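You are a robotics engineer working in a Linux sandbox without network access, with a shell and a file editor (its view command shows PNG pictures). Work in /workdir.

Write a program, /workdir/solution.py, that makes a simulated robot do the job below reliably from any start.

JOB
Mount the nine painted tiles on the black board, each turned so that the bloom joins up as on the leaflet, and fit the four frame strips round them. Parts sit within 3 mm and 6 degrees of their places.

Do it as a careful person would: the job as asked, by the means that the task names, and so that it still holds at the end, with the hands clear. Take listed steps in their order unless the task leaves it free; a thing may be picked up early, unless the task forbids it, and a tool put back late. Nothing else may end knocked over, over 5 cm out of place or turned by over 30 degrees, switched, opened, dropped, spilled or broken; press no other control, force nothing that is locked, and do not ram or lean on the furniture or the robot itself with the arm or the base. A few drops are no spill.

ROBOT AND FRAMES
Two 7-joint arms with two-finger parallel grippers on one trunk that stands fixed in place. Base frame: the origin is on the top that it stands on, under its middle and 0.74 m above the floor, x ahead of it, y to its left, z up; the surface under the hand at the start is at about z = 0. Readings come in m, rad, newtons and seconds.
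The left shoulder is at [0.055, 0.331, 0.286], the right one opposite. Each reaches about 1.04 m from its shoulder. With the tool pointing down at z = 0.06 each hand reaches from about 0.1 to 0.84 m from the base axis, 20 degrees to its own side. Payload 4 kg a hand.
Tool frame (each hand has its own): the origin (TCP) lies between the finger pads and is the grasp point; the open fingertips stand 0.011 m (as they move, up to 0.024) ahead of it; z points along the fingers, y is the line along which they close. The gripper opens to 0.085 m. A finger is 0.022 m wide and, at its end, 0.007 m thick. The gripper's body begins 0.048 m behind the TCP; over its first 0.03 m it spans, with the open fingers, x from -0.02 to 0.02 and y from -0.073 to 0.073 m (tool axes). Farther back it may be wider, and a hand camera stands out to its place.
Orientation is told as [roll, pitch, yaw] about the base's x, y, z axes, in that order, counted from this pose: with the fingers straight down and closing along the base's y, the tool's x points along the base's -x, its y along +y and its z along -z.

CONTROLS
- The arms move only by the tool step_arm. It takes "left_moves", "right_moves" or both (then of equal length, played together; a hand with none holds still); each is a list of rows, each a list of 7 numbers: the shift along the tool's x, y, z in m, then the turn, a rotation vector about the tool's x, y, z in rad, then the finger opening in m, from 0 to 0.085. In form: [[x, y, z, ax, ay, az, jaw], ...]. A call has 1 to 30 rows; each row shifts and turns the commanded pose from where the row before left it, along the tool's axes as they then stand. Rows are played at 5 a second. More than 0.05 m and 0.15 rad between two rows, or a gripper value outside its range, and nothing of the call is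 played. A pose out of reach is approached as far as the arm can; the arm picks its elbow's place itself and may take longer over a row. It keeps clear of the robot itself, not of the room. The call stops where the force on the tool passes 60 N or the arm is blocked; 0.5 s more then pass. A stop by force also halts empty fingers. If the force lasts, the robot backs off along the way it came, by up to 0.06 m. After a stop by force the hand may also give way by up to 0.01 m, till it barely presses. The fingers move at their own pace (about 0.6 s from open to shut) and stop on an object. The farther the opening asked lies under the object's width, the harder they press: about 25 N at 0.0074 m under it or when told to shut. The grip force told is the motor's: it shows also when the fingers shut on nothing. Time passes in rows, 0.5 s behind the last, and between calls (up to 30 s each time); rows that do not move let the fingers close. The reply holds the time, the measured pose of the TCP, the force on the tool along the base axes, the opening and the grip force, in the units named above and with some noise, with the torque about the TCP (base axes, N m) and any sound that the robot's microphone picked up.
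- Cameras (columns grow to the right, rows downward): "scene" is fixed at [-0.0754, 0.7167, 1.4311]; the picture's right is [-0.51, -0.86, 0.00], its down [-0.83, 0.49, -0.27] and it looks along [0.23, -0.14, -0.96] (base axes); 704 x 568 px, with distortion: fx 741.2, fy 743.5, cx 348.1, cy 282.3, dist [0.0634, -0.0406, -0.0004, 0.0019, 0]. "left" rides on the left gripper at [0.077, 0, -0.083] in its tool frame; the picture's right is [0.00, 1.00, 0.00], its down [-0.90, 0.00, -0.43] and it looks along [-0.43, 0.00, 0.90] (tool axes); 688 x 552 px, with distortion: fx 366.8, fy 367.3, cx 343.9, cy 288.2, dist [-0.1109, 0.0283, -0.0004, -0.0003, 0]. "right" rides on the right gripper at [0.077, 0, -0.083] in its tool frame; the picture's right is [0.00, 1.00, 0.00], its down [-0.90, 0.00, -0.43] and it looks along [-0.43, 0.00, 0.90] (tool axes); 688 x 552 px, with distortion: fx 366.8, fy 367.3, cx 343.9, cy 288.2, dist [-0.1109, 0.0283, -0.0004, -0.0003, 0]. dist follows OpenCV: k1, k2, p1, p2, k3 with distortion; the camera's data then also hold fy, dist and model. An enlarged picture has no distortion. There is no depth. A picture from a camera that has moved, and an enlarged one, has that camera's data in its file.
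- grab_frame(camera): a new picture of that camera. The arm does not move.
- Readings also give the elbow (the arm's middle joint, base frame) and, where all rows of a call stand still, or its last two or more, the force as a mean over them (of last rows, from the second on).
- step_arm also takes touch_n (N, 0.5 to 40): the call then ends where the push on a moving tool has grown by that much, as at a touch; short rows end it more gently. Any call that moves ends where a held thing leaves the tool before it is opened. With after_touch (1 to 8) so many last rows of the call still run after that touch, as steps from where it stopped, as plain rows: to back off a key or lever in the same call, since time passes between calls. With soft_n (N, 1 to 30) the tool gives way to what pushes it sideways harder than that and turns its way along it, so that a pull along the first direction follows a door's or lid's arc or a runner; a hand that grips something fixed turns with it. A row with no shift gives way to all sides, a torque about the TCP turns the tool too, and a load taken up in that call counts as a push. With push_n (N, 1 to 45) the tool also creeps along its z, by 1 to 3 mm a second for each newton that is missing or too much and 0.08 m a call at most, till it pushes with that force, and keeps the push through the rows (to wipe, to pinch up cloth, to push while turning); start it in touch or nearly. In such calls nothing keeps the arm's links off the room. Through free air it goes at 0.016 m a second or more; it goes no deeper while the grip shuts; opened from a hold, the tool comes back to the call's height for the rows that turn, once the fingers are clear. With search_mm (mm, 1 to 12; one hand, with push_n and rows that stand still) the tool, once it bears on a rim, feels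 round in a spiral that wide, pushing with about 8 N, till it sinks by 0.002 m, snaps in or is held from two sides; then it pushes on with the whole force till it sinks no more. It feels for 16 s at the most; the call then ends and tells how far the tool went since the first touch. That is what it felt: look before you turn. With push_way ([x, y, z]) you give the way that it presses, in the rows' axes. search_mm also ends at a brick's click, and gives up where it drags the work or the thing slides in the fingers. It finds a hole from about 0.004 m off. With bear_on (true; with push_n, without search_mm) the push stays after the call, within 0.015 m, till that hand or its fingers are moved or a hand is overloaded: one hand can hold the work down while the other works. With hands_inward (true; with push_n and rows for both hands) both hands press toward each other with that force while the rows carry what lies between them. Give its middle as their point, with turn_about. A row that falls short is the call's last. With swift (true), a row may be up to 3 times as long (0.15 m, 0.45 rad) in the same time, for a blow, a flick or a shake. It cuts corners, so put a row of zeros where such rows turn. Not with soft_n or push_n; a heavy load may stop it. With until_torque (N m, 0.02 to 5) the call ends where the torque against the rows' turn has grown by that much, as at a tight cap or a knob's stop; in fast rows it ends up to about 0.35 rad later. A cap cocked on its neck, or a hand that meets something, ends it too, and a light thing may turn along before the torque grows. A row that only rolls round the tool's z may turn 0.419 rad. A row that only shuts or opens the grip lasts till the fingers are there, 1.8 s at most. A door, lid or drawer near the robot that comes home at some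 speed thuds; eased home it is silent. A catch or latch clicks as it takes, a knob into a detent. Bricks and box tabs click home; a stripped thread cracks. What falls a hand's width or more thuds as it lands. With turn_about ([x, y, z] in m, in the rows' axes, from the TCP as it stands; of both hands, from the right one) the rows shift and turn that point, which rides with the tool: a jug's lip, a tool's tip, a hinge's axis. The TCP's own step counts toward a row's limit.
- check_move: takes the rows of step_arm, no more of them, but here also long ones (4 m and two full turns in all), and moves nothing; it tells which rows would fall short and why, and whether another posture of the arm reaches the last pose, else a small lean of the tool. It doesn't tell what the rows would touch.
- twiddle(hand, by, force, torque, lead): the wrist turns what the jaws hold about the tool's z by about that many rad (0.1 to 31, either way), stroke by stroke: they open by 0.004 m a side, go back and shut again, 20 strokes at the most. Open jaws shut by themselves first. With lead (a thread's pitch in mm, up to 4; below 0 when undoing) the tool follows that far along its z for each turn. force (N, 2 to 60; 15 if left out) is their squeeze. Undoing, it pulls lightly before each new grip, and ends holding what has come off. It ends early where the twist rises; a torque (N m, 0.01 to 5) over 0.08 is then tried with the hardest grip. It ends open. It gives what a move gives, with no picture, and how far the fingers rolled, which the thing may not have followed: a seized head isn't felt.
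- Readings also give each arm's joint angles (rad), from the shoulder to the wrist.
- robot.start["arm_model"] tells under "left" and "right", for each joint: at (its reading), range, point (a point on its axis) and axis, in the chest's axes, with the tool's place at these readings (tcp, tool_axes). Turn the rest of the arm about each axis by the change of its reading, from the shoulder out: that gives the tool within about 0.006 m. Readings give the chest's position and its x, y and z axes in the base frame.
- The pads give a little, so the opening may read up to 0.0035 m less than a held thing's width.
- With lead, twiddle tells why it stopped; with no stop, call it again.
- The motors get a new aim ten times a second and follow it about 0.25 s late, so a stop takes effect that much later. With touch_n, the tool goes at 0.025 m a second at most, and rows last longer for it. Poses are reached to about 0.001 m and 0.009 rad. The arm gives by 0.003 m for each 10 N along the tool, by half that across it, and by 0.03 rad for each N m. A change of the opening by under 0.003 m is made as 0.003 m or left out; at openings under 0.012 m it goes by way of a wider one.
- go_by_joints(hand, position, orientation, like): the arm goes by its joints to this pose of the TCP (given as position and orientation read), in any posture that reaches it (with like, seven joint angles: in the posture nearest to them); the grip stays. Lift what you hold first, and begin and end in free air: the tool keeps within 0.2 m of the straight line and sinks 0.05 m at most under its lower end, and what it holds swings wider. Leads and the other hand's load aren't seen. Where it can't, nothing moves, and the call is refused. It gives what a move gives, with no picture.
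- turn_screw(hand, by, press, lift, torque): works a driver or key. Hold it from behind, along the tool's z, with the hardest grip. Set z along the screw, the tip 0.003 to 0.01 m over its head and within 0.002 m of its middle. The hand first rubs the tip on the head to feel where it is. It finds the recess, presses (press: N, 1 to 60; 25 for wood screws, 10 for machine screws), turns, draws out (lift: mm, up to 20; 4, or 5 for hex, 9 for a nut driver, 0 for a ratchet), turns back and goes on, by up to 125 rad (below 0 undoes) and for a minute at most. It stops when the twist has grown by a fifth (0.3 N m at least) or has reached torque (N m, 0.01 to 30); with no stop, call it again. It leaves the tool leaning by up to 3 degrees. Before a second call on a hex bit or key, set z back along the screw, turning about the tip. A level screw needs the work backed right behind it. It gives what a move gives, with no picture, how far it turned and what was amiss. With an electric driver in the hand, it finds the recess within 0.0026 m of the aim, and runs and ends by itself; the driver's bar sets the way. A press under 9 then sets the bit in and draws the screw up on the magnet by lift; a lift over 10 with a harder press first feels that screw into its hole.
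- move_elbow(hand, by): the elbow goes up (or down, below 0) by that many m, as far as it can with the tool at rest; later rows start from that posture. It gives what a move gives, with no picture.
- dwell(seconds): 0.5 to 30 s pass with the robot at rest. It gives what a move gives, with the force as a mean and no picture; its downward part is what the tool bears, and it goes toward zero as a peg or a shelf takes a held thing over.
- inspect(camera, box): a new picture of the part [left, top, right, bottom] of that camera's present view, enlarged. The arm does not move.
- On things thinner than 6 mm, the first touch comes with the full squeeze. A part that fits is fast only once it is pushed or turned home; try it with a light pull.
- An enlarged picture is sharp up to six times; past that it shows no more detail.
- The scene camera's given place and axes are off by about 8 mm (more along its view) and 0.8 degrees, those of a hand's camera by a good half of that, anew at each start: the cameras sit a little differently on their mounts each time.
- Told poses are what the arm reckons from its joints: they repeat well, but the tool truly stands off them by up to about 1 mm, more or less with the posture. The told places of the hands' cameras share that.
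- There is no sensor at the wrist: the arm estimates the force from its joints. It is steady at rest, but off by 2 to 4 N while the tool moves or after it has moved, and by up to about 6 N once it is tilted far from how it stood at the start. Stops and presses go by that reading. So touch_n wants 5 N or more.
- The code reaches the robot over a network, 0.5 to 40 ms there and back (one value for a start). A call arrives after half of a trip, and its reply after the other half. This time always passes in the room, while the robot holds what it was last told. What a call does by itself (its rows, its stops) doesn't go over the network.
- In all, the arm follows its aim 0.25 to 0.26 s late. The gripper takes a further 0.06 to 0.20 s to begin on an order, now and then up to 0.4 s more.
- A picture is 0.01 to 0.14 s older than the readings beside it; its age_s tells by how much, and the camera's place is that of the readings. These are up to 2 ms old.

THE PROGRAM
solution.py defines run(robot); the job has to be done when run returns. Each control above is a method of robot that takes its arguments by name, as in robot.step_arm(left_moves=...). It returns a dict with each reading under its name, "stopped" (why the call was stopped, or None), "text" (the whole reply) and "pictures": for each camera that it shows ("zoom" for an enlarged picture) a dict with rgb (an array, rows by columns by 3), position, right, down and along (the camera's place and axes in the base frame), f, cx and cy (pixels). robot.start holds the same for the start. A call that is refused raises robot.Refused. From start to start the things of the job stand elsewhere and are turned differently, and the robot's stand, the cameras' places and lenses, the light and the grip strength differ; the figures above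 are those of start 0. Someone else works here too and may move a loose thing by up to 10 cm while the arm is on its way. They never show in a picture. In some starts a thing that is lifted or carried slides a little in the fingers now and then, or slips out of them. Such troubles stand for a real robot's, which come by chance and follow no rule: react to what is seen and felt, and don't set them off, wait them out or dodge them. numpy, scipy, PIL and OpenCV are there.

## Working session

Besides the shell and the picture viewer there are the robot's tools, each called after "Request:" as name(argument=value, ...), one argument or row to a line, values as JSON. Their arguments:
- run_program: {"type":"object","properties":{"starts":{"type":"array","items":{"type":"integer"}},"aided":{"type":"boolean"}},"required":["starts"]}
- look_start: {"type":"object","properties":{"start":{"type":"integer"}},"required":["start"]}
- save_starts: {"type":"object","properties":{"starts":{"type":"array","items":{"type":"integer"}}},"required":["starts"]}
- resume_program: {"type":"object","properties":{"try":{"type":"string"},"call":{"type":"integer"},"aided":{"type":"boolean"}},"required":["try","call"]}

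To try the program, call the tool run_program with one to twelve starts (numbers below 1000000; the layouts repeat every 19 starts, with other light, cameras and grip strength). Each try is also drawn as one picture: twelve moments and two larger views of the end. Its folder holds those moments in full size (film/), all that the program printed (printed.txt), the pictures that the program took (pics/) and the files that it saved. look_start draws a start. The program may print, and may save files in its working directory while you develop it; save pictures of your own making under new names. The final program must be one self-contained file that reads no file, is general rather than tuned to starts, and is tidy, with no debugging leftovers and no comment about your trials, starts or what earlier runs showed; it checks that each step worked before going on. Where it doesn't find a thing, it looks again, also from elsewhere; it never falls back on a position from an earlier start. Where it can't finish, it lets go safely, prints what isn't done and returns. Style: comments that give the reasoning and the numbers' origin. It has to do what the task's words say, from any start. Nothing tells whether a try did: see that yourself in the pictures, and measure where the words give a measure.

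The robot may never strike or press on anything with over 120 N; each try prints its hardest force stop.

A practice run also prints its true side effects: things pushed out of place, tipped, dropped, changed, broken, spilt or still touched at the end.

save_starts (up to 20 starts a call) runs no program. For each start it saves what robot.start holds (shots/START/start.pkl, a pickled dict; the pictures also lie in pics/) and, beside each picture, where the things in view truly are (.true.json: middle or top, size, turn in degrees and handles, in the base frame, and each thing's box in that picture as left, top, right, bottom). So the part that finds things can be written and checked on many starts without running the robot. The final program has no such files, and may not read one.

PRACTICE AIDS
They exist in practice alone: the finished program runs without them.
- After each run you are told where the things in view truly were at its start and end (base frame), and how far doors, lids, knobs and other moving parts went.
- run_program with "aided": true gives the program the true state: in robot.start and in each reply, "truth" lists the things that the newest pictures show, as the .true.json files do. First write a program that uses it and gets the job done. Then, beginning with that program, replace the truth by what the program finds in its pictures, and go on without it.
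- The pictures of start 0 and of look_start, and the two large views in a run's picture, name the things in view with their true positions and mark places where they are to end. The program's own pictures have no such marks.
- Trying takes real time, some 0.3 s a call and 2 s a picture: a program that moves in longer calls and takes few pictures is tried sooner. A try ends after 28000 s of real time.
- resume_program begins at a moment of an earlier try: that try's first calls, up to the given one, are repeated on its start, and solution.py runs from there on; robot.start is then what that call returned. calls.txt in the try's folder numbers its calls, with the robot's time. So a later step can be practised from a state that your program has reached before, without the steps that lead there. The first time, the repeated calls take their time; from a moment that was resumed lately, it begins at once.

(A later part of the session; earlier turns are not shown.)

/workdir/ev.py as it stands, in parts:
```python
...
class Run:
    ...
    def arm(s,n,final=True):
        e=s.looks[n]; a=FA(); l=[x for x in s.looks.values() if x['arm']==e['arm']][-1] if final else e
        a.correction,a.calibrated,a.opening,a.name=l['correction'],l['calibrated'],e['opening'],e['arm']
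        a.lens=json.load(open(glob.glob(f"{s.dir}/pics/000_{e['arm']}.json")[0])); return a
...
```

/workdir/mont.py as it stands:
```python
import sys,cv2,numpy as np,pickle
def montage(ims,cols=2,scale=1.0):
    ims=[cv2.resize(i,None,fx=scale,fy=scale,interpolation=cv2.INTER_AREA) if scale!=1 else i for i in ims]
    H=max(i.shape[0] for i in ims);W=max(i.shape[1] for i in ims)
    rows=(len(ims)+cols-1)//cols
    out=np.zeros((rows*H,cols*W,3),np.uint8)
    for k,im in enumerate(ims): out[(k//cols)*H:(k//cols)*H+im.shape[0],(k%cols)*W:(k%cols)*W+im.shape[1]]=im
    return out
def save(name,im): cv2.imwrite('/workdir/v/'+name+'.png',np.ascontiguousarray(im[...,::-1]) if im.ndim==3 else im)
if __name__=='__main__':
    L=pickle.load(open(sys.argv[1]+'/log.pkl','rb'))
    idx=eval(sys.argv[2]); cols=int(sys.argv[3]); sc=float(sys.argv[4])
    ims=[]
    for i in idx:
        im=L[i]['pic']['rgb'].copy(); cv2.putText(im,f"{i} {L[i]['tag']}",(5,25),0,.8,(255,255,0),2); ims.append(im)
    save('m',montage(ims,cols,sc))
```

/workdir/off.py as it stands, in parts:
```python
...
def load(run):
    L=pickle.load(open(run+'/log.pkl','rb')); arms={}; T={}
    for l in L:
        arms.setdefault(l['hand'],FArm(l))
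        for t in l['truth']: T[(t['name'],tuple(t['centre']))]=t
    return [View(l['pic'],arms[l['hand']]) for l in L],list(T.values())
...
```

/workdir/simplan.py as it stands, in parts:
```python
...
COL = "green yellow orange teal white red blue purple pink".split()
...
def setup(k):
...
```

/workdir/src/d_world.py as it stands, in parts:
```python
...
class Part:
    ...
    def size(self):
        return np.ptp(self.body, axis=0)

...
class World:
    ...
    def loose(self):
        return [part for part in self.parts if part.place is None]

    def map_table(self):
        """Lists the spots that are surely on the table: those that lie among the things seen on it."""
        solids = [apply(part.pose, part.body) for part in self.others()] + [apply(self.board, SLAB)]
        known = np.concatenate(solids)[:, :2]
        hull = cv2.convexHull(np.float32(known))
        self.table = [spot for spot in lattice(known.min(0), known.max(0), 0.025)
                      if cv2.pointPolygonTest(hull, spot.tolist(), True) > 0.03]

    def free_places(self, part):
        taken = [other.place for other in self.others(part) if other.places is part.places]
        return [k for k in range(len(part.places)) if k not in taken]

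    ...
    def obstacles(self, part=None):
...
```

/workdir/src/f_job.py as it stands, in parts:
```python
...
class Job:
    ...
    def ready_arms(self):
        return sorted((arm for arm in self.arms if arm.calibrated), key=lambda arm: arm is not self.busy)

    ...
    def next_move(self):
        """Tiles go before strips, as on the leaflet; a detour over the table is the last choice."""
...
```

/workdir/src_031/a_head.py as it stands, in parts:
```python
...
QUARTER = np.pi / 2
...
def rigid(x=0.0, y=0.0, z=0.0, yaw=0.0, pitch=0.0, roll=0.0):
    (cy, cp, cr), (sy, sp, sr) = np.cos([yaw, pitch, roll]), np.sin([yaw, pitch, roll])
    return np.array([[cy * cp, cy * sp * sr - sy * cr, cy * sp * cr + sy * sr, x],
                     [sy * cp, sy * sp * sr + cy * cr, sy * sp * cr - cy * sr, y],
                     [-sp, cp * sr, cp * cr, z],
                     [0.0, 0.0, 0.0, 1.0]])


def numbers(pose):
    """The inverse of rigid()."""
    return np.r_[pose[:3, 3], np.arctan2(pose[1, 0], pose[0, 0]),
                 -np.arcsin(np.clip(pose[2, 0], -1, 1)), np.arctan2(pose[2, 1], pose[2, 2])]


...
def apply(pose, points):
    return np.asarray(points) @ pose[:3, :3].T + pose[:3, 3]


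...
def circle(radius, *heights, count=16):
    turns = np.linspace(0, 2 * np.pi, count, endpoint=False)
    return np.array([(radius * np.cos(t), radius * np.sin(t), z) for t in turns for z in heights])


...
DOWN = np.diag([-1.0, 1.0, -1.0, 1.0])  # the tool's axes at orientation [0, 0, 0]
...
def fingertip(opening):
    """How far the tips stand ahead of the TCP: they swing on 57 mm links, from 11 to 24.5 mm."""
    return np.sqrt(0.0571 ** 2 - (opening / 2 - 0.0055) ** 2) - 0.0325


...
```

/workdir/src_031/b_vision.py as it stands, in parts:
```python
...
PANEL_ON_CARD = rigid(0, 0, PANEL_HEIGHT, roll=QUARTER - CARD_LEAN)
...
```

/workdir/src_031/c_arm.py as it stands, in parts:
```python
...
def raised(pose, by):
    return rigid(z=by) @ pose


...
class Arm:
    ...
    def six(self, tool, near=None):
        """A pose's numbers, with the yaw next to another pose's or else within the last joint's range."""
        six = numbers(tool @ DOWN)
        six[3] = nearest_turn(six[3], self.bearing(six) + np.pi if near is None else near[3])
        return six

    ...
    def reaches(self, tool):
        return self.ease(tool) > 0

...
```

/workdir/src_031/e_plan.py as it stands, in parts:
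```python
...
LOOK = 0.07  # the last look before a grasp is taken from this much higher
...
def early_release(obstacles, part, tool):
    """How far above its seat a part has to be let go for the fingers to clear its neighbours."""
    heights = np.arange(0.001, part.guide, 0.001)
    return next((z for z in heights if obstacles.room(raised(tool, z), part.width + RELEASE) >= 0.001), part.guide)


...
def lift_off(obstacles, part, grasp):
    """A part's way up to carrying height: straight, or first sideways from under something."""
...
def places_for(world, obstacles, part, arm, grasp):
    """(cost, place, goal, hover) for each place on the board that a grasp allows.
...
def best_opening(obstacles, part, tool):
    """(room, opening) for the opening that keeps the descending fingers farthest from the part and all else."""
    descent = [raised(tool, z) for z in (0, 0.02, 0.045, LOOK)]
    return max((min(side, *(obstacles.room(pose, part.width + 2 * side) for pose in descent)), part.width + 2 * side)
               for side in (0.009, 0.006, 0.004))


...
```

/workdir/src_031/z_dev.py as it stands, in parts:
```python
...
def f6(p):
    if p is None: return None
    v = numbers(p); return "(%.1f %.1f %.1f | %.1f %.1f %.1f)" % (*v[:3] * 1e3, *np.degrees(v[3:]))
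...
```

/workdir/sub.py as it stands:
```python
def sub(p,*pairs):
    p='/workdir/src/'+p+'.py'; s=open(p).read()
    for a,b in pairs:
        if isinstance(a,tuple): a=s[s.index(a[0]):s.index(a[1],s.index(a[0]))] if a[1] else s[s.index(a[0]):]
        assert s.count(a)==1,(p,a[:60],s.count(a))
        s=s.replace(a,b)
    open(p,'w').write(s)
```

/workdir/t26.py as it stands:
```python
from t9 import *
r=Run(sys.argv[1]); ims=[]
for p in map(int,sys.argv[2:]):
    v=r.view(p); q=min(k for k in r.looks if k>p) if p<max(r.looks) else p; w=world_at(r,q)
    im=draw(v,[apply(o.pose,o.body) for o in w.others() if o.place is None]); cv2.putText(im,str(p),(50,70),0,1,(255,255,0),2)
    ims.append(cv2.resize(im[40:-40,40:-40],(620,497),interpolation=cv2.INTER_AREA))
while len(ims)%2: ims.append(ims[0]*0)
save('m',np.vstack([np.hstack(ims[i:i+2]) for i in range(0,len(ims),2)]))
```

Request:
run_program(
  starts=[296,298,299,300,301,302,303],
  aided=true,
)

```text
start 296: the program ran to its end; ended at 1178 s after 750 calls; force stops 0; side effects: none; picture: runs/033_start296/film.png
truly, at the start (base frame, m): black mounting board middle [0.412, 0.018, 0.018], turned -90.0 degrees; blue bloom tile middle [0.346, 0.264, 0.01], turned 50.0 degrees; purple bloom tile middle [0.158, 0.277, 0.01], turned -66.0 degrees; pink bloom tile middle [0.193, 0.465, 0.01], turned -16.0 degrees; teal bloom tile middle [0.252, 0.303, 0.01], turned 94.0 degrees; white bloom tile middle [0.559, 0.395, 0.01], turned -93.0 degrees; red bloom tile middle [0.443, 0.253, 0.01], turned 21.0 degrees; green bloom tile middle [0.443, 0.501, 0.01], turned -20.0 degrees; yellow bloom tile middle [0.161, 0.036, 0.01], turned 176.0 degrees; orange bloom tile middle [0.342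, 0.413, 0.01], turned 110.0 degrees; oak frame strip middle [0.335, -0.133, 0.011], turned -2.0 degrees; oak frame strip middle [0.23, -0.224, 0.011], turned 176.0 degrees; oak frame strip middle [0.368, -0.405, 0.011], turned -6.0 degrees; oak frame strip middle [0.333, -0.308, 0.011], turned -171.0 degrees; leaflet middle [0.662, 0.131, 0.133], turned -91.0 degrees
truly, at the end (base frame, m): black mounting board middle [0.412, 0.018, 0.018], turned -90.0 degrees; blue bloom tile middle [0.346, 0.084, 0.023], turned -91.0 degrees; purple bloom tile middle [0.346, 0.019, 0.023], turned -90.0 degrees; pink bloom tile middle [0.346, -0.048, 0.023], turned -90.0 degrees; teal bloom tile middle [0.413, 0.084, 0.023], turned -90.0 degrees; white bloom tile middle [0.413, 0.019, 0.023], turned -90.0 degrees; red bloom tile middle [0.413, -0.048, 0.023], turned -90.0 degrees; green bloom tile middle [0.478, 0.085, 0.023], turned -90.0 degrees; yellow bloom tile middle [0.479, 0.019, 0.023], turned -90.0 degrees; orange bloom tile middle [0.478, -0.047, 0.023], turned -90.0 degrees; oak frame strip middle [0.412, -0.095, 0.024], turned 180.0 degrees; oak frame strip middle [0.413, 0.131, 0.024], turned 0.0 degrees; oak frame strip middle [0.368, -0.405, 0.011], turned -6.0 degrees; oak frame strip middle [0.3, 0.018, 0.024], turned 90.0 degrees; painted clock face middle [0.358, -0.485, 0.048], turned -90.0 degrees; face rest middle [0.358, -0.485, 0.023], turned -90.0 degrees
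Trouble: the left arm did not arrive: stopped in row 8 (left hand): the held thing left the tool; the commanded pose is now the measured one
Trouble: the jaws did not close on the tile for row 3, column 2
Trouble: the left arm did not arrive: stopped in row 10 (left hand): the held thing left the tool; the commanded pose is now the measured one
Trouble: the left arm did not arrive: stopped in row 8 (left hand): the held thing left the tool; the commanded pose is now the measured one
Not done: frame strip 4 is not mounted.

start 298: the program ran to its end; ended at 687 s after 483 calls; force stops 0; side effects: none; picture: runs/033_start298/film.png
truly, at the start (base frame, m): black mounting board middle [0.392, 0.033, 0.018], turned 170.0 degrees; blue bloom tile middle [0.369, 0.483, 0.01], turned -13.0 degrees; purple bloom tile middle [0.551, 0.28, 0.01], turned -117.0 degrees; pink bloom tile middle [0.158, 0.206, 0.01], turned -94.0 degrees; teal bloom tile middle [0.145, 0.042, 0.01], turned -120.0 degrees; white bloom tile middle [0.084, 0.425, 0.01], turned 141.0 degrees; red bloom tile middle [0.284, 0.258, 0.01], turned 80.0 degrees; green bloom tile middle [0.315, 0.394, 0.01], turned -17.0 degrees; yellow bloom tile middle [0.414, 0.324, 0.01], turned -64.0 degrees; orange bloom tile middle [0.186, 0.333, 0.01], turned -17.0 degrees; oak frame strip middle [0.348, -0.172, 0.011], turned -175.0 degrees; oak frame strip middle [0.43, -0.409, 0.011], turned 177.0 degrees; oak frame strip middle [0.24, -0.24, 0.011], turned 5.0 degrees; oak frame strip middle [0.437, -0.32, 0.011], turned 175.0 degrees; leaflet middle [0.662, -0.037, 0.133], turned -90.0 degrees
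truly, at the end (base frame, m): black mounting board middle [0.392, 0.033, 0.018], turned 170.0 degrees; blue bloom tile middle [0.338, 0.11, 0.023], turned -100.0 degrees; purple bloom tile middle [0.326, 0.045, 0.023], turned -100.0 degrees; pink bloom tile middle [0.316, -0.02, 0.023], turned -100.0 degrees; teal bloom tile middle [0.402, 0.098, 0.023], turned -100.0 degrees; white bloom tile middle [0.392, 0.033, 0.023], turned -100.0 degrees; red bloom tile middle [0.38, -0.031, 0.023], turned -100.0 degrees; green bloom tile middle [0.468, 0.087, 0.023], turned -100.0 degrees; yellow bloom tile middle [0.456, 0.022, 0.023], turned -100.0 degrees; orange bloom tile middle [0.446, -0.043, 0.023], turned -100.0 degrees; oak frame strip middle [0.28, 0.053, 0.024], turned 80.0 degrees; oak frame strip middle [0.41, 0.145, 0.024], turned -10.0 degrees; oak frame strip middle [0.372, -0.078, 0.024], turned 170.0 degrees; oak frame strip middle [0.503, 0.014, 0.024], turned -100.0 degrees; painted clock face middle [0.358, -0.485, 0.048], turned -90.0 degrees; face rest middle [0.358, -0.485, 0.023], turned -90.0 degrees

start 299: the program ran to its end; ended at 658 s after 487 calls; force stops 0; side effects: none; picture: runs/033_start299/film.png
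truly, at the start (base frame, m): black mounting board middle [0.326, -0.095, 0.018], turned -79.0 degrees; blue bloom tile middle [0.293, 0.325, 0.01], turned -69.0 degrees; purple bloom tile middle [0.574, 0.247, 0.01], turned -166.0 degrees; pink bloom tile middle [0.277, 0.213, 0.01], turned -171.0 degrees; teal bloom tile middle [0.446, 0.366, 0.01], turned -162.0 degrees; white bloom tile middle [0.241, 0.097, 0.01], turned -19.0 degrees; red bloom tile middle [0.088, 0.195, 0.01], turned 79.0 degrees; green bloom tile middle [0.171, 0.195, 0.01], turned -16.0 degrees; yellow bloom tile middle [0.435, 0.104, 0.01], turned 136.0 degrees; orange bloom tile middle [0.405, 0.281, 0.01], turned 15.0 degrees; oak frame strip middle [0.328, -0.277, 0.011], turned 6.0 degrees; oak frame strip middle [0.257, -0.345, 0.011], turned 178.0 degrees; oak frame strip middle [0.395, -0.396, 0.011], turned -1.0 degrees; oak frame strip middle [0.29, -0.468, 0.011], turned 12.0 degrees; leaflet middle [0.628, -0.032, 0.133], turned -90.0 degrees
truly, at the end (base frame, m): black mounting board middle [0.326, -0.095, 0.018], turned -79.0 degrees; blue bloom tile middle [0.249, -0.043, 0.023], turned -79.0 degrees; purple bloom tile middle [0.261, -0.108, 0.023], turned -79.0 degrees; pink bloom tile middle [0.274, -0.172, 0.023], turned -78.0 degrees; teal bloom tile middle [0.314, -0.03, 0.023], turned -79.0 degrees; white bloom tile middle [0.326, -0.094, 0.023], turned -78.0 degrees; red bloom tile middle [0.339, -0.159, 0.023], turned -78.0 degrees; green bloom tile middle [0.378, -0.017, 0.023], turned -78.0 degrees; yellow bloom tile middle [0.391, -0.081, 0.023], turned -79.0 degrees; orange bloom tile middle [0.405, -0.146, 0.023], turned -79.0 degrees; oak frame strip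 middle [0.437, -0.072, 0.024], turned -79.0 degrees; oak frame strip middle [0.349, -0.206, 0.024], turned -168.0 degrees; oak frame strip middle [0.304, 0.016, 0.024], turned 11.0 degrees; oak frame strip middle [0.216, -0.116, 0.024], turned 101.0 degrees; painted clock face middle [0.358, -0.635, 0.048], turned -90.0 degrees; face rest middle [0.358, -0.635, 0.023], turned -90.0 degrees

start 300: the program ran to its end; ended at 713 s after 518 calls; force stops 0; side effects: none; picture: runs/033_start300/film.png
truly, at the start (base frame, m): black mounting board middle [0.38, -0.058, 0.018], turned -88.0 degrees; blue bloom tile middle [0.416, 0.307, 0.01], turned 63.0 degrees; purple bloom tile middle [0.159, 0.389, 0.01], turned -15.0 degrees; pink bloom tile middle [0.141, 0.044, 0.01], turned -78.0 degrees; teal bloom tile middle [0.515, 0.235, 0.01], turned 105.0 degrees; white bloom tile middle [0.298, 0.311, 0.01], turned -34.0 degrees; red bloom tile middle [0.387, 0.139, 0.01], turned 33.0 degrees; green bloom tile middle [0.296, 0.153, 0.01], turned 87.0 degrees; yellow bloom tile middle [0.217, 0.193, 0.01], turned 65.0 degrees; orange bloom tile middle [0.12, 0.215, 0.01], turned 2.0 degrees; oak frame strip middle [0.415, -0.227, 0.011], turned -6.0 degrees; oak frame strip middle [0.368, -0.314, 0.011], turned -177.0 degrees; oak frame strip middle [0.248, -0.499, 0.011], turned -6.0 degrees; oak frame strip middle [0.308, -0.374, 0.011], turned 174.0 degrees; leaflet middle [0.668, -0.076, 0.133], turned -90.0 degrees; painted clock face middle [0.358, -0.585, 0.048], turned -90.0 degrees
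truly, at the end (base frame, m): black mounting board middle [0.38, -0.058, 0.018], turned -88.0 degrees; blue bloom tile middle [0.312, 0.006, 0.023], turned -88.0 degrees; purple bloom tile middle [0.315, -0.06, 0.023], turned -88.0 degrees; pink bloom tile middle [0.316, -0.126, 0.023], turned -88.0 degrees; teal bloom tile middle [0.378, 0.008, 0.023], turned -88.0 degrees; white bloom tile middle [0.38, -0.058, 0.023], turned -88.0 degrees; red bloom tile middle [0.383, -0.124, 0.023], turned -88.0 degrees; green bloom tile middle [0.444, 0.011, 0.023], turned -87.0 degrees; yellow bloom tile middle [0.446, -0.056, 0.023], turned -88.0 degrees; orange bloom tile middle [0.448, -0.121, 0.023], turned -88.0 degrees; oak frame strip middle [0.493, -0.054, 0.024], turned -88.0 degrees; oak frame strip middle [0.268, -0.061, 0.024], turned 92.0 degrees; oak frame strip middle [0.377, 0.055, 0.024], turned 2.0 degrees; oak frame strip middle [0.385, -0.171, 0.024], turned -178.0 degrees; painted clock face middle [0.358, -0.585, 0.048], turned -90.0 degrees; face rest middle [0.358, -0.585, 0.023], turned -90.0 degrees
Trouble: the left arm did not arrive: stopped in row 7 (left hand): the held thing left the tool; the commanded pose is now the measured one
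Trouble: the right arm did not arrive: stopped in row 30 (right hand): the held thing left the tool; the commanded pose is now the measured one

start 301: the program ran to its end; ended at 657 s after 483 calls; force stops 0; side effects: none; picture: runs/033_start301/film.png
truly, at the start (base frame, m): black mounting board middle [0.374, 0.439, 0.018], turned -90.0 degrees; blue bloom tile middle [0.328, 0.64, 0.01], turned 112.0 degrees; purple bloom tile middle [0.149, 0.771, 0.01], turned 8.0 degrees; pink bloom tile middle [0.365, 0.731, 0.01], turned 94.0 degrees; teal bloom tile middle [0.565, 0.83, 0.01], turned -115.0 degrees; white bloom tile middle [0.243, 0.829, 0.01], turned -110.0 degrees; red bloom tile middle [0.104, 0.642, 0.01], turned 139.0 degrees; green bloom tile middle [0.35, 0.856, 0.01], turned 93.0 degrees; yellow bloom tile middle [0.524, 0.673, 0.01], turned 64.0 degrees; orange bloom tile middle [0.443, 0.693, 0.01], turned -169.0 degrees; oak frame strip middle [0.37, 0.259, 0.011], turned 0.0 degrees; oak frame strip middle [0.354, 0.212, 0.011], turned 180.0 degrees; oak frame strip middle [0.366, 0.149, 0.011], turned -4.0 degrees; oak frame strip middle [0.186, 0.054, 0.011], turned -24.0 degrees; painted clock face middle [0.358, -0.085, 0.048], turned -90.0 degrees; face rest middle [0.358, -0.085, 0.023], turned -90.0 degrees
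truly, at the end (base frame, m): black mounting board middle [0.374, 0.439, 0.018], turned -90.0 degrees; blue bloom tile middle [0.309, 0.505, 0.023], turned -90.0 degrees; purple bloom tile middle [0.308, 0.439, 0.023], turned -89.0 degrees; pink bloom tile middle [0.308, 0.373, 0.023], turned -90.0 degrees; teal bloom tile middle [0.374, 0.505, 0.023], turned -90.0 degrees; white bloom tile middle [0.374, 0.439, 0.023], turned -90.0 degrees; red bloom tile middle [0.374, 0.373, 0.023], turned -90.0 degrees; green bloom tile middle [0.44, 0.505, 0.023], turned -90.0 degrees; yellow bloom tile middle [0.44, 0.44, 0.023], turned -90.0 degrees; orange bloom tile middle [0.441, 0.373, 0.023], turned -90.0 degrees; oak frame strip middle [0.261, 0.438, 0.024], turned 90.0 degrees; oak frame strip middle [0.487, 0.439, 0.024], turned -90.0 degrees; oak frame strip middle [0.374, 0.326, 0.024], turned 180.0 degrees; oak frame strip middle [0.373, 0.552, 0.024], turned 0.0 degrees; pin holder middle [0.403, -0.533, 0.013], turned -90.0 degrees; clock movement middle [0.268, -0.475, 0.025], turned -84.0 degrees
Trouble: the jaws did not close on the tile for row 3, column 3
Trouble: the left arm did not arrive: stopped in row 8 (left hand): the held thing left the tool; the commanded pose is now the measured one

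start 302: the program ran to its end; ended at 678 s after 494 calls; force stops 0; side effects: none; picture: runs/033_start302/film.png
truly, at the start (base frame, m): black mounting board middle [0.397, -0.002, 0.018], turned -97.0 degrees; blue bloom tile middle [0.169, 0.374, 0.01], turned 98.0 degrees; purple bloom tile middle [0.567, 0.278, 0.01], turned 36.0 degrees; pink bloom tile middle [0.336, 0.321, 0.01], turned 72.0 degrees; teal bloom tile middle [0.316, 0.191, 0.01], turned 28.0 degrees; white bloom tile middle [0.452, 0.223, 0.01], turned -32.0 degrees; red bloom tile middle [0.075, 0.192, 0.01], turned -82.0 degrees; green bloom tile middle [0.215, 0.24, 0.01], turned -147.0 degrees; yellow bloom tile middle [0.536, 0.427, 0.01], turned -48.0 degrees; orange bloom tile middle [0.197, -0.026, 0.01], turned 13.0 degrees; oak frame strip middle [0.257, -0.176, 0.011], turned -1.0 degrees; oak frame strip middle [0.306, -0.245, 0.011], turned -179.0 degrees; oak frame strip middle [0.266, -0.285, 0.011], turned 1.0 degrees; oak frame strip middle [0.386, -0.383, 0.011], turned 155.0 degrees; leaflet middle [0.673, -0.048, 0.133], turned -94.0 degrees
truly, at the end (base frame, m): black mounting board middle [0.397, -0.002, 0.018], turned -97.0 degrees; blue bloom tile middle [0.339, 0.071, 0.023], turned -96.0 degrees; purple bloom tile middle [0.332, 0.006, 0.023], turned -97.0 degrees; pink bloom tile middle [0.325, -0.06, 0.023], turned -97.0 degrees; teal bloom tile middle [0.405, 0.064, 0.023], turned -96.0 degrees; white bloom tile middle [0.397, -0.001, 0.023], turned -97.0 degrees; red bloom tile middle [0.39, -0.067, 0.023], turned -96.0 degrees; green bloom tile middle [0.47, 0.056, 0.023], turned -96.0 degrees; yellow bloom tile middle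 [0.463, -0.009, 0.023], turned -97.0 degrees; orange bloom tile middle [0.455, -0.075, 0.023], turned -97.0 degrees; oak frame strip middle [0.385, -0.114, 0.024], turned 173.0 degrees; oak frame strip middle [0.509, -0.016, 0.024], turned -97.0 degrees; oak frame strip middle [0.285, 0.011, 0.024], turned 83.0 degrees; oak frame strip middle [0.41, 0.11, 0.024], turned -7.0 degrees; painted clock face middle [0.358, -0.535, 0.048], turned -90.0 degrees; face rest middle [0.358, -0.535, 0.023], turned -90.0 degrees

start 303: the program ran to its end; ended at 726 s after 527 calls; force stops 0; side effects: none; picture: runs/033_start303/film.png
truly, at the start (base frame, m): black mounting board middle [0.366, 0.002, 0.018], turned -86.0 degrees; blue bloom tile middle [0.257, 0.285, 0.01], turned 49.0 degrees; purple bloom tile middle [0.436, 0.408, 0.01], turned -101.0 degrees; pink bloom tile middle [0.169, 0.374, 0.01], turned 124.0 degrees; teal bloom tile middle [0.348, 0.188, 0.01], turned -179.0 degrees; white bloom tile middle [0.481, 0.24, 0.01], turned 54.0 degrees; red bloom tile middle [0.121, -0.045, 0.01], turned 175.0 degrees; green bloom tile middle [0.327, 0.372, 0.01], turned -85.0 degrees; yellow bloom tile middle [0.152, 0.146, 0.01], turned 127.0 degrees; orange bloom tile middle [0.402, 0.307, 0.01], turned 0.0 degrees; oak frame strip middle [0.304, -0.186, 0.011], turned -176.0 degrees; oak frame strip middle [0.394, -0.238, 0.011], turned -1.0 degrees; oak frame strip middle [0.39, -0.311, 0.011], turned 2.0 degrees; oak frame strip middle [0.383, -0.419, 0.011], turned -26.0 degrees; leaflet middle [0.669, 0.026, 0.133], turned -89.0 degrees
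truly, at the end (base frame, m): black mounting board middle [0.366, 0.002, 0.018], turned -86.0 degrees; blue bloom tile middle [0.295, 0.062, 0.023], turned -86.0 degrees; purple bloom tile middle [0.3, -0.003, 0.023], turned -86.0 degrees; pink bloom tile middle [0.306, -0.069, 0.023], turned -85.0 degrees; teal bloom tile middle [0.36, 0.068, 0.023], turned -85.0 degrees; white bloom tile middle [0.366, 0.002, 0.023], turned -85.0 degrees; red bloom tile middle [0.371, -0.064, 0.023], turned -85.0 degrees; green bloom tile middle [0.427, 0.073, 0.023], turned -85.0 degrees; yellow bloom tile middle [0.432, 0.007, 0.023], turned -85.0 degrees; orange bloom tile middle [0.437, -0.058, 0.023], turned -86.0 degrees; oak frame strip middle [0.375, -0.111, 0.024], turned -176.0 degrees; oak frame strip middle [0.479, 0.011, 0.024], turned -85.0 degrees; oak frame strip middle [0.358, 0.115, 0.024], turned 5.0 degrees; oak frame strip middle [0.253, -0.007, 0.024], turned 94.0 degrees; painted clock face middle [0.358, -0.535, 0.048], turned -90.0 degrees; face rest middle [0.358, -0.535, 0.023], turned -90.0 degrees
Trouble: the right arm did not arrive: stopped in row 8 (right hand): the held thing left the tool; the commanded pose is now the measured one
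Trouble: the right arm did not arrive: stopped in row 7 (right hand): the held thing left the tool; the commanded pose is now the measured one
```

```bash
cd /workdir; for d in runs/033*; do echo $d $(grep -c touch $d/dev.txt) touches $(grep -c FEEL $d/dev.txt) feels $(grep -c check: $d/dev.txt) checks; done; grep -E "strip4|disc|survey|found strip" runs/033_start296/dev.txt | cut -c1-150 | head -30
```

```text
runs/033_start296 0 touches 0 feels 1 checks
runs/033_start298 1 touches 0 feels 0 checks
runs/033_start299 0 touches 0 feels 0 checks
runs/033_start300 0 touches 0 feels 0 checks
runs/033_start301 1 touches 1 feels 0 checks
runs/033_start302 1 touches 0 feels 0 checks
runs/033_start303 0 touches 0 feels 0 checks
[49 p14 34s] disc (358.8 -483.5 -0.1 | 0.0 -0.0 0.0) true(358 -485 48 | -90 t0)
[49 p14 34s] survey 14 board (412.0 19.2 0.0 | -89.5 0.0 0.0) panel (595.8 37.4 60.0 | -91.4 -0.0 60.0) disc (358.8 -483.5 -0.1 | 0.0 -0.0 0.0)
[98 p28 73s] disc (358.3 -484.8 -0.1 | 0.0 -0.0 0.0) true(358 -485 48 | -90 t0)
[98 p28 134s] found strip1 0 (229.9 -225.0 11.0 | 176.4 -0.0 0.0) true(230 -224 11 | 176 t0)
[98 p28 134s] found strip2 0 (335.4 -133.1 11.0 | -1.8 -0.0 0.0) true(335 -133 11 | -2 t0)
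[98 p28 134s] found strip3 0 (333.0 -307.6 11.0 | -170.6 -0.0 0.0) true(333 -308 11 | -171 t0)
[98 p28 134s] found strip4 0 (368.7 -404.4 11.0 | -6.1 -0.0 0.0) true(368 -405 11 | -6 t0)
[498 p108 404s]   track strip4 True 0 (367.9 -405.3 11.0 | -6.1 -0.0 0.0) true(368 -405 11 | -6 t0) [80, 26]/[92, 26]
[519 p112 419s] PLAN strip4 True None
[543 p117 438s] PLAN strip4 True None
[543 p117 445s] PLAN strip4 False None
[592 p131 483s] sighted strip4 0 (369.0 -405.6 9.7 | -5.5 -1.1 -1.2) true(368 -405 11 | -6 t0)
[595 p132 489s] sighted strip4 0 (368.4 -405.1 11.1 | -6.0 -0.5 -0.1) true(368 -405 11 | -6 t0)
[615 p136 510s] found3d strip4 True 0 (368.7 -404.6 11.6 | -6.0 -0.0 0.0) true(368 -405 11 | -6 t0) [377, 154]/[458, 156]
[615 p136 510s]   SEAT strip4 False []
[615 p136 514s] PLAN strip4 True None
[615 p136 521s] PLAN strip4 False None
[663 p150 559s] sighted strip4 0 (368.6 -405.2 9.9 | -5.7 -0.9 -1.0) true(368 -405 11 | -6 t0)
[666 p151 566s] sighted strip4 0 (368.1 -405.1 10.8 | -6.0 -0.5 -0.8) true(368 -405 11 | -6 t0)
[682 p155 586s] found3d strip4 True 0 (368.6 -404.7 11.1 | -6.0 -0.0 -0.6) true(368 -405 11 | -6 t0) [280, 57]/[467, 160]
[682 p155 586s]   SEAT strip4 False []
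[682 p155 590s] PLAN strip4 True None
[682 p155 599s] PLAN strip4 False None
[726 p169 643s] sighted strip4 0 (369.4 -406.1 8.7 | -5.4 -1.1 -1.1) true(368 -405 11 | -6 t0)
[729 p170 652s] sighted strip4 0 (368.2 -405.1 11.2 | -6.0 -0.5 -0.3) true(368 -405 11 | -6 t0)
[745 p174 672s] found3d strip4 True 0 (368.4 -405.1 11.1 | -6.1 -0.1 -1.4) true(368 -405 11 | -6 t0) [220, 27]/[498, 160]
[745 p174 672s]   SEAT strip4 False []
[745 p174 675s] PLAN strip4 True None
[745 p174 686s] PLAN strip4 False None
```

```bash
cd /workdir && sed -n 30,80p simplan.py; ls shots | tr '\n' ' '; cat t9.py | head -20; timeout 500 python3 simplan.py 11 | cut -c1-400
```

```text
        j.busy=arm
    j.turn_to=turn_to
    return j
if __name__=='__main__':
  for k in map(int,sys.argv[1:]):
    j=setup(k); w=j.world; out=[]; t0=time.time()
    miss=[p for p in w.parts if p.pose is None]; w.parts=[p for p in w.parts if p.pose is not None]; names={id(p):(COL[i] if i<9 else f's{i-8}') for i,p in enumerate(sorted(w.parts+miss,key=lambda p:(not p.is_tile,p.name)))}
    for _ in range(22):
        if not w.loose(): break
        m=j.next_move()
        if not m: out.append('STUCK '+' '.join(names[id(p)]+f6(p.pose) for p in w.loose())[:200]); break
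        g=numbers(m.grasp@DOWN)
        out.append(f"{names[id(m.part)]}:{m.arm.name[0].upper()}{np.degrees(g[4]):.0f}"+('' if m.opening>m.part.width+.017 else f'o{(m.opening-m.part.width)*500:.0f}')+('' if abs(m.lift[1]-m.part.pose)[:2,3].max()<1e-6 else 'side')+('' if m.hover[1,3]>=0 else 'in')+('' if m.place is not None else '>TABLE'))
        m.part.pose=m.goal; m.part.place=m.place; m.arm.at=m.arm.aim=m.arm.six(raised(m.goal@m.grasp,LOOK))
    print(k,f'{time.time()-t0:.0f}s miss{len(miss)}',' '.join(out),flush=True)
0 1 10 11 12 13 14 15 16 17 18 2 212 231 250 269 288 3 307 4 5 6 7 8 9 from ev import *
import re
def world_at(r,p):
    class A: base=(0,0)
    class B: paintings=r.paintings
    w=World([A]); w.learn(B); e=r.looks[p]; w.board,w.disc,w.panel=e['board'],e['disc'],e['panel']
    for part,(pose,place) in zip(w.parts,e['poses']): part.pose,part.place=pose,place
    for part,k in zip(w.parts,e.get("toppled",[])): part.toppled=k
    return w
if __name__=="__main__":
  for key in sys.argv[1:]:
    r=Run(key); held=None; print(key)
    for line in open(r.dir+'/dev.txt'):
        m=re.match(r'\[\d+ p(\d+) \d+s\]\s+(inhand|board \w+) \(([^)]*)\) true\(([^)]*)\)(.*)',line)
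        if not m: continue
        p=int(m[1]); est=np.array([float(x) for x in m[3].replace('|','').split()])
        if m[2]=='inhand': held=(p,rigid(*est[:3]/1e3,*np.radians(est[3:]))); continue
        w=world_at(r,p); v=r.view(p); tag='empty'
        if held and held[0]==p:
            part=min(w.loose(),key=lambda q:9 if q.pose is None else apart(q.pose,r.looks[p-1]['poses'][w.parts.index(q)][0])[0]*-1+ (5 if q.is_tile!=(r.looks[p]['opening']>0.03) else 0)+ abs(q.pose[2,3]-0.06)); part.pose=held[1]; tag='tile' if part.is_tile else 'strip'
11 11s miss0 green:L-0 yellow:L-0 orange:L-0 teal:R-0 white:L-0 red:L-0 blue:L-0 purple:R-0 pink:L14 s1:L-0o6 s2:L-0 s3:R-0in s4:R-0
```

```bash
cd /workdir && cat > t38.py <<'E'
from simplan import *
j=setup(11); w=j.world; print([f6(p.pose) for p in w.parts[9:]], f6(w.disc))
r=Run('033_start296'); e=r.looks[max(r.looks)]
w.board,w.disc,w.panel=e['board'],e['disc'],e['panel']
for part,(pose,place) in zip(w.parts,e['poses']): part.pose,part.place=pose,place
part=w.parts[12]; part.pose=rigid(.368,-.405,.011,np.radians(-6)); ob=w.obstacles(part)
for along in (-.1,-.09,-.08,-.07,0,.07,.08,.09,.1):
    row=[]
    for pitch in (0,.25,.5,.7,.9,-.25):
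        best=(-9,'')
        for turn in (0,2):
            tips = rigid(along*(1-turn), 0, part.size[2] / 2 - .011 * (1 - 0.5 * abs(np.sin(pitch))), 0, pitch)
            g = rigid(yaw=turn * QUARTER) @ tips @ DOWN @ rigid(z=-fingertip(part.width)); tool=part.pose@g
            able=''.join(a.name[0] for a in j.arms if a.reaches(tool) and a.reaches(raised(tool,LOOK)))
            row.append('%5.1f%-2s'%(best_opening(ob,part,tool)[0]*1e3,able))
    print(along,*row)
E
python3 t38.py; python3 t26.py 033_start296 108 136
```

```text
['(335.0 -132.0 11.0 | -2.0 0.0 0.0)', '(230.0 -224.0 11.0 | 176.0 0.0 0.0)', '(368.0 -404.0 11.0 | -6.0 0.0 0.0)', '(333.0 -308.0 11.0 | -171.0 0.0 0.0)'] None
-0.1  -3.7    -3.7    -8.0r    4.0   -12.1r  -56.9   -16.9r  -60.6l  -17.0r  -60.6l    4.0    -8.0r 
-0.09  -3.7    -3.7    -7.6r    0.3   -12.3r  -48.0   -17.0r  -60.6l  -16.8r  -60.6l    0.3    -7.6r 
-0.08  -4.3    -4.3    -8.0r   -2.3   -12.9r  -38.2   -16.8r  -60.6l  -16.8r  -60.6l   -2.3    -8.0r 
-0.07  -8.8    -8.8   -11.2r   -6.9   -12.7r  -28.3   -15.8r  -60.6l  -16.2r  -60.6l   -6.9   -11.2r 
0 -10.1r  -10.1r  -10.1r  -10.1   -12.8r  -13.0   -17.4r  -17.2   -17.5r  -59.2l  -10.1   -10.1r 
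0.07  -6.6r   -6.6r   -6.6r  -10.7    -4.1r  -13.0    -2.7r  -17.1    -2.0r  -17.4   -10.7    -6.6r 
0.08  -4.3r   -4.3r   -1.6r   -7.9     2.6r  -12.7    -0.3r  -16.4    -0.3r  -16.3    -7.9    -1.6r 
0.09  -3.7r   -3.7r    0.9r   -8.0     7.9r  -12.6    -0.3r  -17.3    -0.3   -17.1    -8.0     0.9r 
0.1  -3.7r   -3.7r    5.6r   -7.9     9.0r  -12.9    -0.3r  -16.9    -0.3   -16.7    -7.9     5.6r 
```

View /workdir/v/m.png

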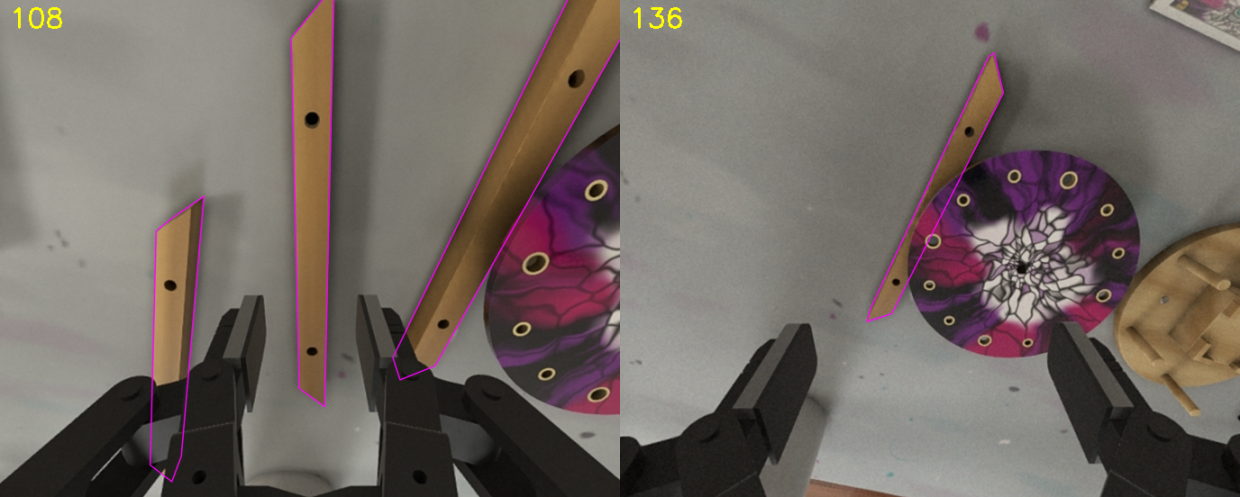

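```bash
cd /workdir && cat > t39.py <<'E'
# true start layouts, from the recorded truths of the survey pictures
from ev import *
L={}
for d in sorted(glob.glob('runs/0[1-9]*')):
    if not os.path.exists(d+'/ev.pkl'): continue
    k=int(d.split('start')[1])%19
    try: ev=pickle.load(open(d+'/ev.pkl','rb'))
    except Exception: continue
    T=L.setdefault(k,{})
    for e in ev:
        if e['tag']=='bloom': break
        for t in e.get('truth') or []:
            if not any(u['name']==t['name'] and np.hypot(*(np.array(u['centre'])-t['centre'])[:2])<.012 for u in T.values()): T[len(T)]=t
pickle.dump({k:list(T.values()) for k,T in L.items()},open('layouts.pkl','wb'))
for k in sorted(L):
    T=list(L[k].values()); g=lambda n:[t for t in T if n in t['name']]
    if not g('clock face'): print(k,'no truth'); continue
    c=np.array(g('clock face')[0]['centre'][:2]); b=g('mounting')[0]; f=lambda t:'%d,%d,%d'%(*(1e3*(t['centre'][:2]-c*(0,1))),(t['yaw']+90)%180-90)
    tl=np.array([t['centre'][:2] for t in g('bloom tile')])-c*(0,1); lf=max(g('leaflet'),key=lambda t:t['centre'][1])
    print(k,'disc',(c*1e3).astype(int),'B',f(b),'L',f(lf),'S',*[f(t) for t in sorted(g('strip'),key=lambda t:-t['centre'][1])],'T',len(tl),(tl.min(0)*1e3).astype(int),(tl.max(0)*1e3).astype(int))
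E
python3 t39.py
```

```text
0 disc [358 -85] B 390,516,89 L 661,561,-88 S 392,350,3 368,299,5 380,239,-4 289,157,-6 T 9 [ 95 496] [552 988]
1 disc [ 308 -635] B 328,498,-89 L 600,581,82 S 304,334,-1 341,287,0 320,239,1 197,145,-28 T 9 [ 61 553] [565 974]
2 disc [ 308 -485] B 347,539,89 L 594,444,-90 S 235,376,3 342,313,1 338,257,4 323,133,13 T 9 [110 550] [ 501 1000]
3 disc [ 358 -535] B 368,525,-90 L 677,541,-89 S 436,355,-8 362,298,1 302,237,-9 386,95,12 T 9 [128 646] [496 904]
6 disc [ 358 -585] B 400,516,87 L 668,562,86 S 306,355,0 338,287,3 385,220,-5 413,105,11 T 9 [ 83 639] [538 992]
7 disc [ 358 -585] B 362,511,-84 L 663,518,-90 S 358,350,0 328,295,0 358,245,-1 225,166,1 T 9 [ 89 674] [572 988]
8 disc [ 358 -535] B 389,534,-89 L 679,420,-88 S 427,360,-4 375,307,1 418,255,-4 315,129,13 T 9 [136 514] [526 955]
9 disc [ 358 -385] B 245,533,7 L 642,409,80 S 473,491,86 304,336,-5 357,214,-19 352,100,-4 T 9 [141 716] [638 971]
10 disc [ 358 -435] B 326,504,-2 L 666,628,88 S 363,345,-1 381,295,4 358,246,-1 236,194,6 T 9 [103 609] [528 917]
11 disc [ 358 -485] B 412,503,-90 L 662,616,89 S 335,352,-2 230,261,-4 333,177,9 368,79,-6 T 9 [158 521] [559 986]
12 disc [ 358 -385] B 234,514,82 L 630,520,-84 S 358,350,0 348,308,0 406,261,-4 315,154,-32 T 9 [ 76 675] [616 970]
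13 disc [ 358 -485] B 392,518,-10 L 662,448,-90 S 348,313,5 240,244,5 437,164,-5 430,76,-3 T 9 [ 84 527] [552 968]
14 disc [ 358 -635] B 326,540,-79 L 628,603,-90 S 328,358,6 257,290,-2 395,239,-1 290,166,12 T 9 [ 88 732] [ 574 1000]
15 disc [ 358 -585] B 380,526,-88 L 668,509,-90 S 415,358,-6 368,270,3 308,210,-6 248,85,-6 T 9 [120 629] [515 974]
16 disc [358 -85] B 374,524,-90 L 639,409,84 S 370,344,0 354,297,0 366,234,-4 186,139,-24 T 9 [104 725] [565 941]
17 disc [ 358 -535] B 397,533,83 L 673,487,86 S 257,359,-1 306,290,1 266,250,1 386,153,-25 T 9 [ 75 509] [567 963]
18 disc [ 358 -535] B 366,537,-86 L 669,561,-89 S 304,349,4 394,297,-1 390,224,2 383,116,-26 T 9 [121 490] [481 943]
```

```bash
cd /workdir && python3 - <<'E'
from sub import sub
sub('e_plan',
(("def grasps(part, depths):","        # Under a tilt"),
'''def grasps(part, depths, ends):
    """(cost, grasp) by rising cost. Best is a deep grasp at the middle with the tool upright.

    With `ends`, a strip may also be taken by an end, which is all that an overhang leaves free.
    """
    found, offsets = [], (0.012,) if part.is_tile else (0.02, 0.04, 0.07) + (0.088, 0.1) * ends
    for turn, pitch, along, depth in itertools.product(
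            range(4) if np.isclose(*part.size[:2]) else (0, 2), (0, 0.25, -0.25, 0.5, 0.7, 0.9),
            (0, *offsets, *np.negative(offsets)), depths):
'''),
("""        grips = grasps(part, (0.005,) if righting else (0.011, 0.005))
""","""        grips = grasps(part, (0.005,) if righting else (0.011, 0.005), ends=not onto_board)
"""))
E
cat > simrand.py <<'E'
# offline planning on random layouts like the practice ones
from simplan import *
def poly(pose,size,grow): return np.float32(apply(pose,[(x*(size[0]/2+grow),y*(size[1]/2+grow),0) for x,y in((-1,-1),(1,-1),(1,1),(-1,1))])[:,:2]*1e3)
def layout(seed):
    g=np.random.default_rng(seed); j=setup(3); w=j.world; U=g.uniform
    y0=g.choice([-.085,-.085,-.385,-.385,-.435,-.485,-.485,-.535,-.535,-.585,-.585,-.635,-.635]); w.disc=rigid(g.choice([.308,.358,.358]),y0)
    while True:
        w.board=rigid(U(.23,.42),y0+U(.495,.545),0,-QUARTER+U(-.19,.19)); card=rigid(U(.59,.68),y0+U(.41,.63),0,-QUARTER+U(-.17,.17))
        P=[poly(w.board,(.244,.244),.01),poly(card,(.42,.18),.01)]
        if cv2.intersectConvexConvex(*P)[0]==0: break
    w.panel=card@rigid(0.102,-0.065)@PANEL_ON_CARD
    P+=[poly(rigid(x,y),(.14,.14),0.01) for x,y,_ in w.posts]
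    for p in w.parts[9:]+w.parts[:9]:
        for _ in range(100000):
            if p.is_tile: pose=rigid(U(.06,.64),y0+U(.49,1.0),.01,U(-3.2,3.2))
            else:
                pose=rigid(U(.18,.47),y0+U(.06,.37),.011,U(-.56,.56)*g.choice([.1,.3,1])+np.pi*g.integers(2))
                if p is w.parts[9] and seed%2: pose=rigid(U(.28,.42),y0+U(.06,.1),.011,U(-.15,.15)+np.pi*g.integers(2))
                if apply(pose,p.body)[:,1].min()<y0+.053: continue
            q=poly(pose,p.size,.01); near=min(np.hypot(*(pose[:2,3]-a.base)) for a in j.arms)
            if .185<near<.71 and not any(cv2.intersectConvexConvex(q,o)[0]>0 for o in P): p.pose=pose; P.append(q); break
        else: return layout(seed+100000)
    w.map_table(); j.arms[0].calibrated=y0<-.2
    return j
def play(j):
    w=j.world; out=[]; names={id(p):(COL[i] if i<9 else f's{i-8}') for i,p in enumerate(w.parts)}
    for _ in range(24):
        if not w.loose(): break
        m=j.next_move()
        if not m: out.append('STUCK '+' '.join(names[id(p)]+f6(p.pose) for p in w.loose())[:110]); break
        g=numbers(m.grasp@DOWN)
        if m.place is None: out.append(f"{names[id(m.part)]}:{m.arm.name[0].upper()}{np.degrees(g[4]):.0f}a{g[0]*1e3:.0f}>T")
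        m.part.pose=m.goal; m.part.place=m.place; m.arm.at=m.arm.aim=m.arm.six(raised(m.goal@m.grasp,LOOK))
    else: out.append('LOOP')
    return out
if __name__=='__main__':
    for k in (range(*map(int,sys.argv[1].split(':'))) if ':' in sys.argv[1] else map(int,sys.argv[1:])):
        t0=time.time(); j=layout(k); print(k,f6(j.world.disc)[:13],f6(j.world.board)[:13],*play(j),f'{time.time()-t0:.0f}s',flush=True)
E
export OMP_NUM_THREADS=1 OPENBLAS_NUM_THREADS=1; (timeout 560 python3 simrand.py 0:200 > r0.txt 2>&1 &) ; timeout 560 python3 simrand.py 200:400 > r1.txt 2>&1; cat r0.txt r1.txt | wc -l; cat r0.txt r1.txt | grep -c ">T"; grep -hE "STUCK|LOOP|Error" r0.txt r1.txt | cut -c1-220
```

```text
60
12
14 (358.0 -85.0  (298.6 445.1  blue:L-14a-0>T s4:L-0a0>T s4:L-0a0>T s4:L-0a0>T s4:L-0a0>T s4:L-0a0>T s4:L-0a0>T s4:L-0a0>T s4:L-0a0>T s4:L-0a0>T s4:L-0a0>T s4:L-0a0>T LOOP 91s
207 (308.0 -85.0  (324.0 454.2  s4:L14a-6>T s4:L-0a0>T s4:L-0a0>T s4:L-0a0>T s4:L-0a0>T s4:L-0a0>T s4:L-0a0>T s4:L-0a0>T s4:L-0a0>T s4:L-0a0>T s4:L-0a0>T s4:L-0a0>T LOOP 114s
214 (308.0 -85.0  (310.0 412.4  STUCK purple(599.4 787.3 10.0 | 99.6 0.0 0.0) s1(385.0 13.4 11.0 | 176.6 0.0 0.0) s2(348.3 148.4 11.0 | -173.5 0.0 0 9s
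222 (358.0 -485.0 (363.7 46.1 0 STUCK s3(337.4 -412.4 11.0 | -179.5 0.0 0.0) 36s
```

```bash
cd /workdir && cat > t40.py <<'E'
from simrand import *
import ev,collections
def pic_of(w,name):
    im=np.full((900,1500,3),255,np.uint8); P=lambda p:np.int32(np.c_[750-p[:,1]*800+200,780-p[:,0]*800])
    for b in w.obstacles().balls: cv2.circle(im,tuple(P(b[None])[0].tolist()),max(1,int(b[3]*800)),(int(min(255,b[2]*1000)),80,160),-1)
    return im
for k in map(int,sys.argv[1:]):
    j=layout(k); w=j.world
    for _ in range(14):
        m=j.next_move()
        if not m or (m.place is None and not m.part.is_tile): break
        m.part.pose=m.goal; m.part.place=m.place; m.arm.at=m.arm.aim=m.arm.six(raised(m.goal@m.grasp,LOOK))
    part=w.loose()[0]; ob=w.obstacles(part); print(k,part.name,f6(part.pose),'board',f6(w.board),'panel',f6(w.panel),[f6(w.board@part.places[q]) for q in w.free_places(part)])
    n=collections.Counter()
    for cost,g in grasps(part,(.011,.005),True):
        tool=part.pose@g
        for a in j.ready_arms():
            r=a.reaches(tool) and a.reaches(raised(tool,LOOK)); room=best_opening(ob,part,tool)[0] if r else -1
            pl=[(a.reaches(w.board@part.places[q]@g),early_release(ob,part,w.board@part.places[q]@g)<.55*part.guide) for q in w.free_places(part)]
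            key=(a.name,'reach' if r else '-','room' if room>=.0025 else '-',*['R' if x else '-' for x in pl[0]],'ok' if list(places_for(w,ob,part,a,g)) else '-'); n[key]+=1
            if r and room>0 and k==222: print('   ',f6(g@DOWN),round(room*1e3,1),lift_off(ob,part,g) is not None)
    for key,c in n.items(): print('  ',c,*key)
E
python3 t40.py 14 207 214 222
```

```text
14 frame strip 4 (398.3 278.0 11.0 | -163.3 0.0 0.0) board (298.6 445.1 0.0 | -82.2 0.0 0.0) panel (592.1 338.3 60.0 | -84.9 -0.0 60.0) ['(186.6 429.7 24.0 | 97.8 -0.0 0.0)']
   131 left reach room - R -
   32 left - - - R -
   66 left - - R R ok
   6 left - - R - -
   1 left reach room - - -
   18 left reach - - R -
   2 left reach - - - -
   7 left reach - R R ok
   1 left reach - R - -
207 frame strip 4 (217.2 226.5 11.0 | -175.7 0.0 0.0) board (324.0 454.2 0.0 | -88.4 0.0 0.0) panel (610.3 321.6 60.0 | -83.3 -0.0 60.0) ['(211.1 451.0 24.0 | 91.6 -0.0 0.0)']
   74 left - - - R -
   89 left - - R R ok
   86 left reach room - R -
   5 left - - R - -
   4 left reach room - - -
   5 left reach room R R ok
   1 left reach room R - -
214 the tile for row 3, column 2 (599.4 787.3 10.0 | 99.6 0.0 0.0) board (310.0 412.4 0.0 | -81.2 0.0 0.0) panel (584.0 395.9 60.0 | -81.0 -0.0 60.0) ['(244.8 402.4 23.0 | -81.2 -0.0 0.0)']
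   35 left - - - R -
   18 left reach - R R ok
   16 left reach - - R -
   31 left - - - - -
   18 left reach - R - -
   4 left reach - - - -
   15 left - - R - -
   7 left - - R R ok
222 frame strip 3 (337.4 -412.4 11.0 | -179.5 0.0 0.0) board (363.7 46.1 0.0 | -82.0 0.0 0.0) panel (607.5 -160.6 60.0 | -88.9 -0.0 60.0) ['(348.0 158.0 24.0 | 8.0 -0.0 0.0)']
    (93.9 -0.0 25.1 | 180.0 14.3 0.0) 0.7 True
    (93.9 0.0 25.1 | 0.0 -14.3 0.0) 0.7 True
    (93.9 -0.0 30.3 | 180.0 14.3 0.0) 2.0 True
    (93.9 0.0 30.3 | 0.0 -14.3 0.0) 2.0 True
   113 right reach - R R ok
   160 left - - R R ok
   86 right - - R R ok
   77 left - - - R -
   24 right - - - R -
   2 right - - R - -
   12 left - - R - -
   15 right reach - R - -
   15 left - - - - -
   14 right reach - - R -
   10 right - - - - -
```

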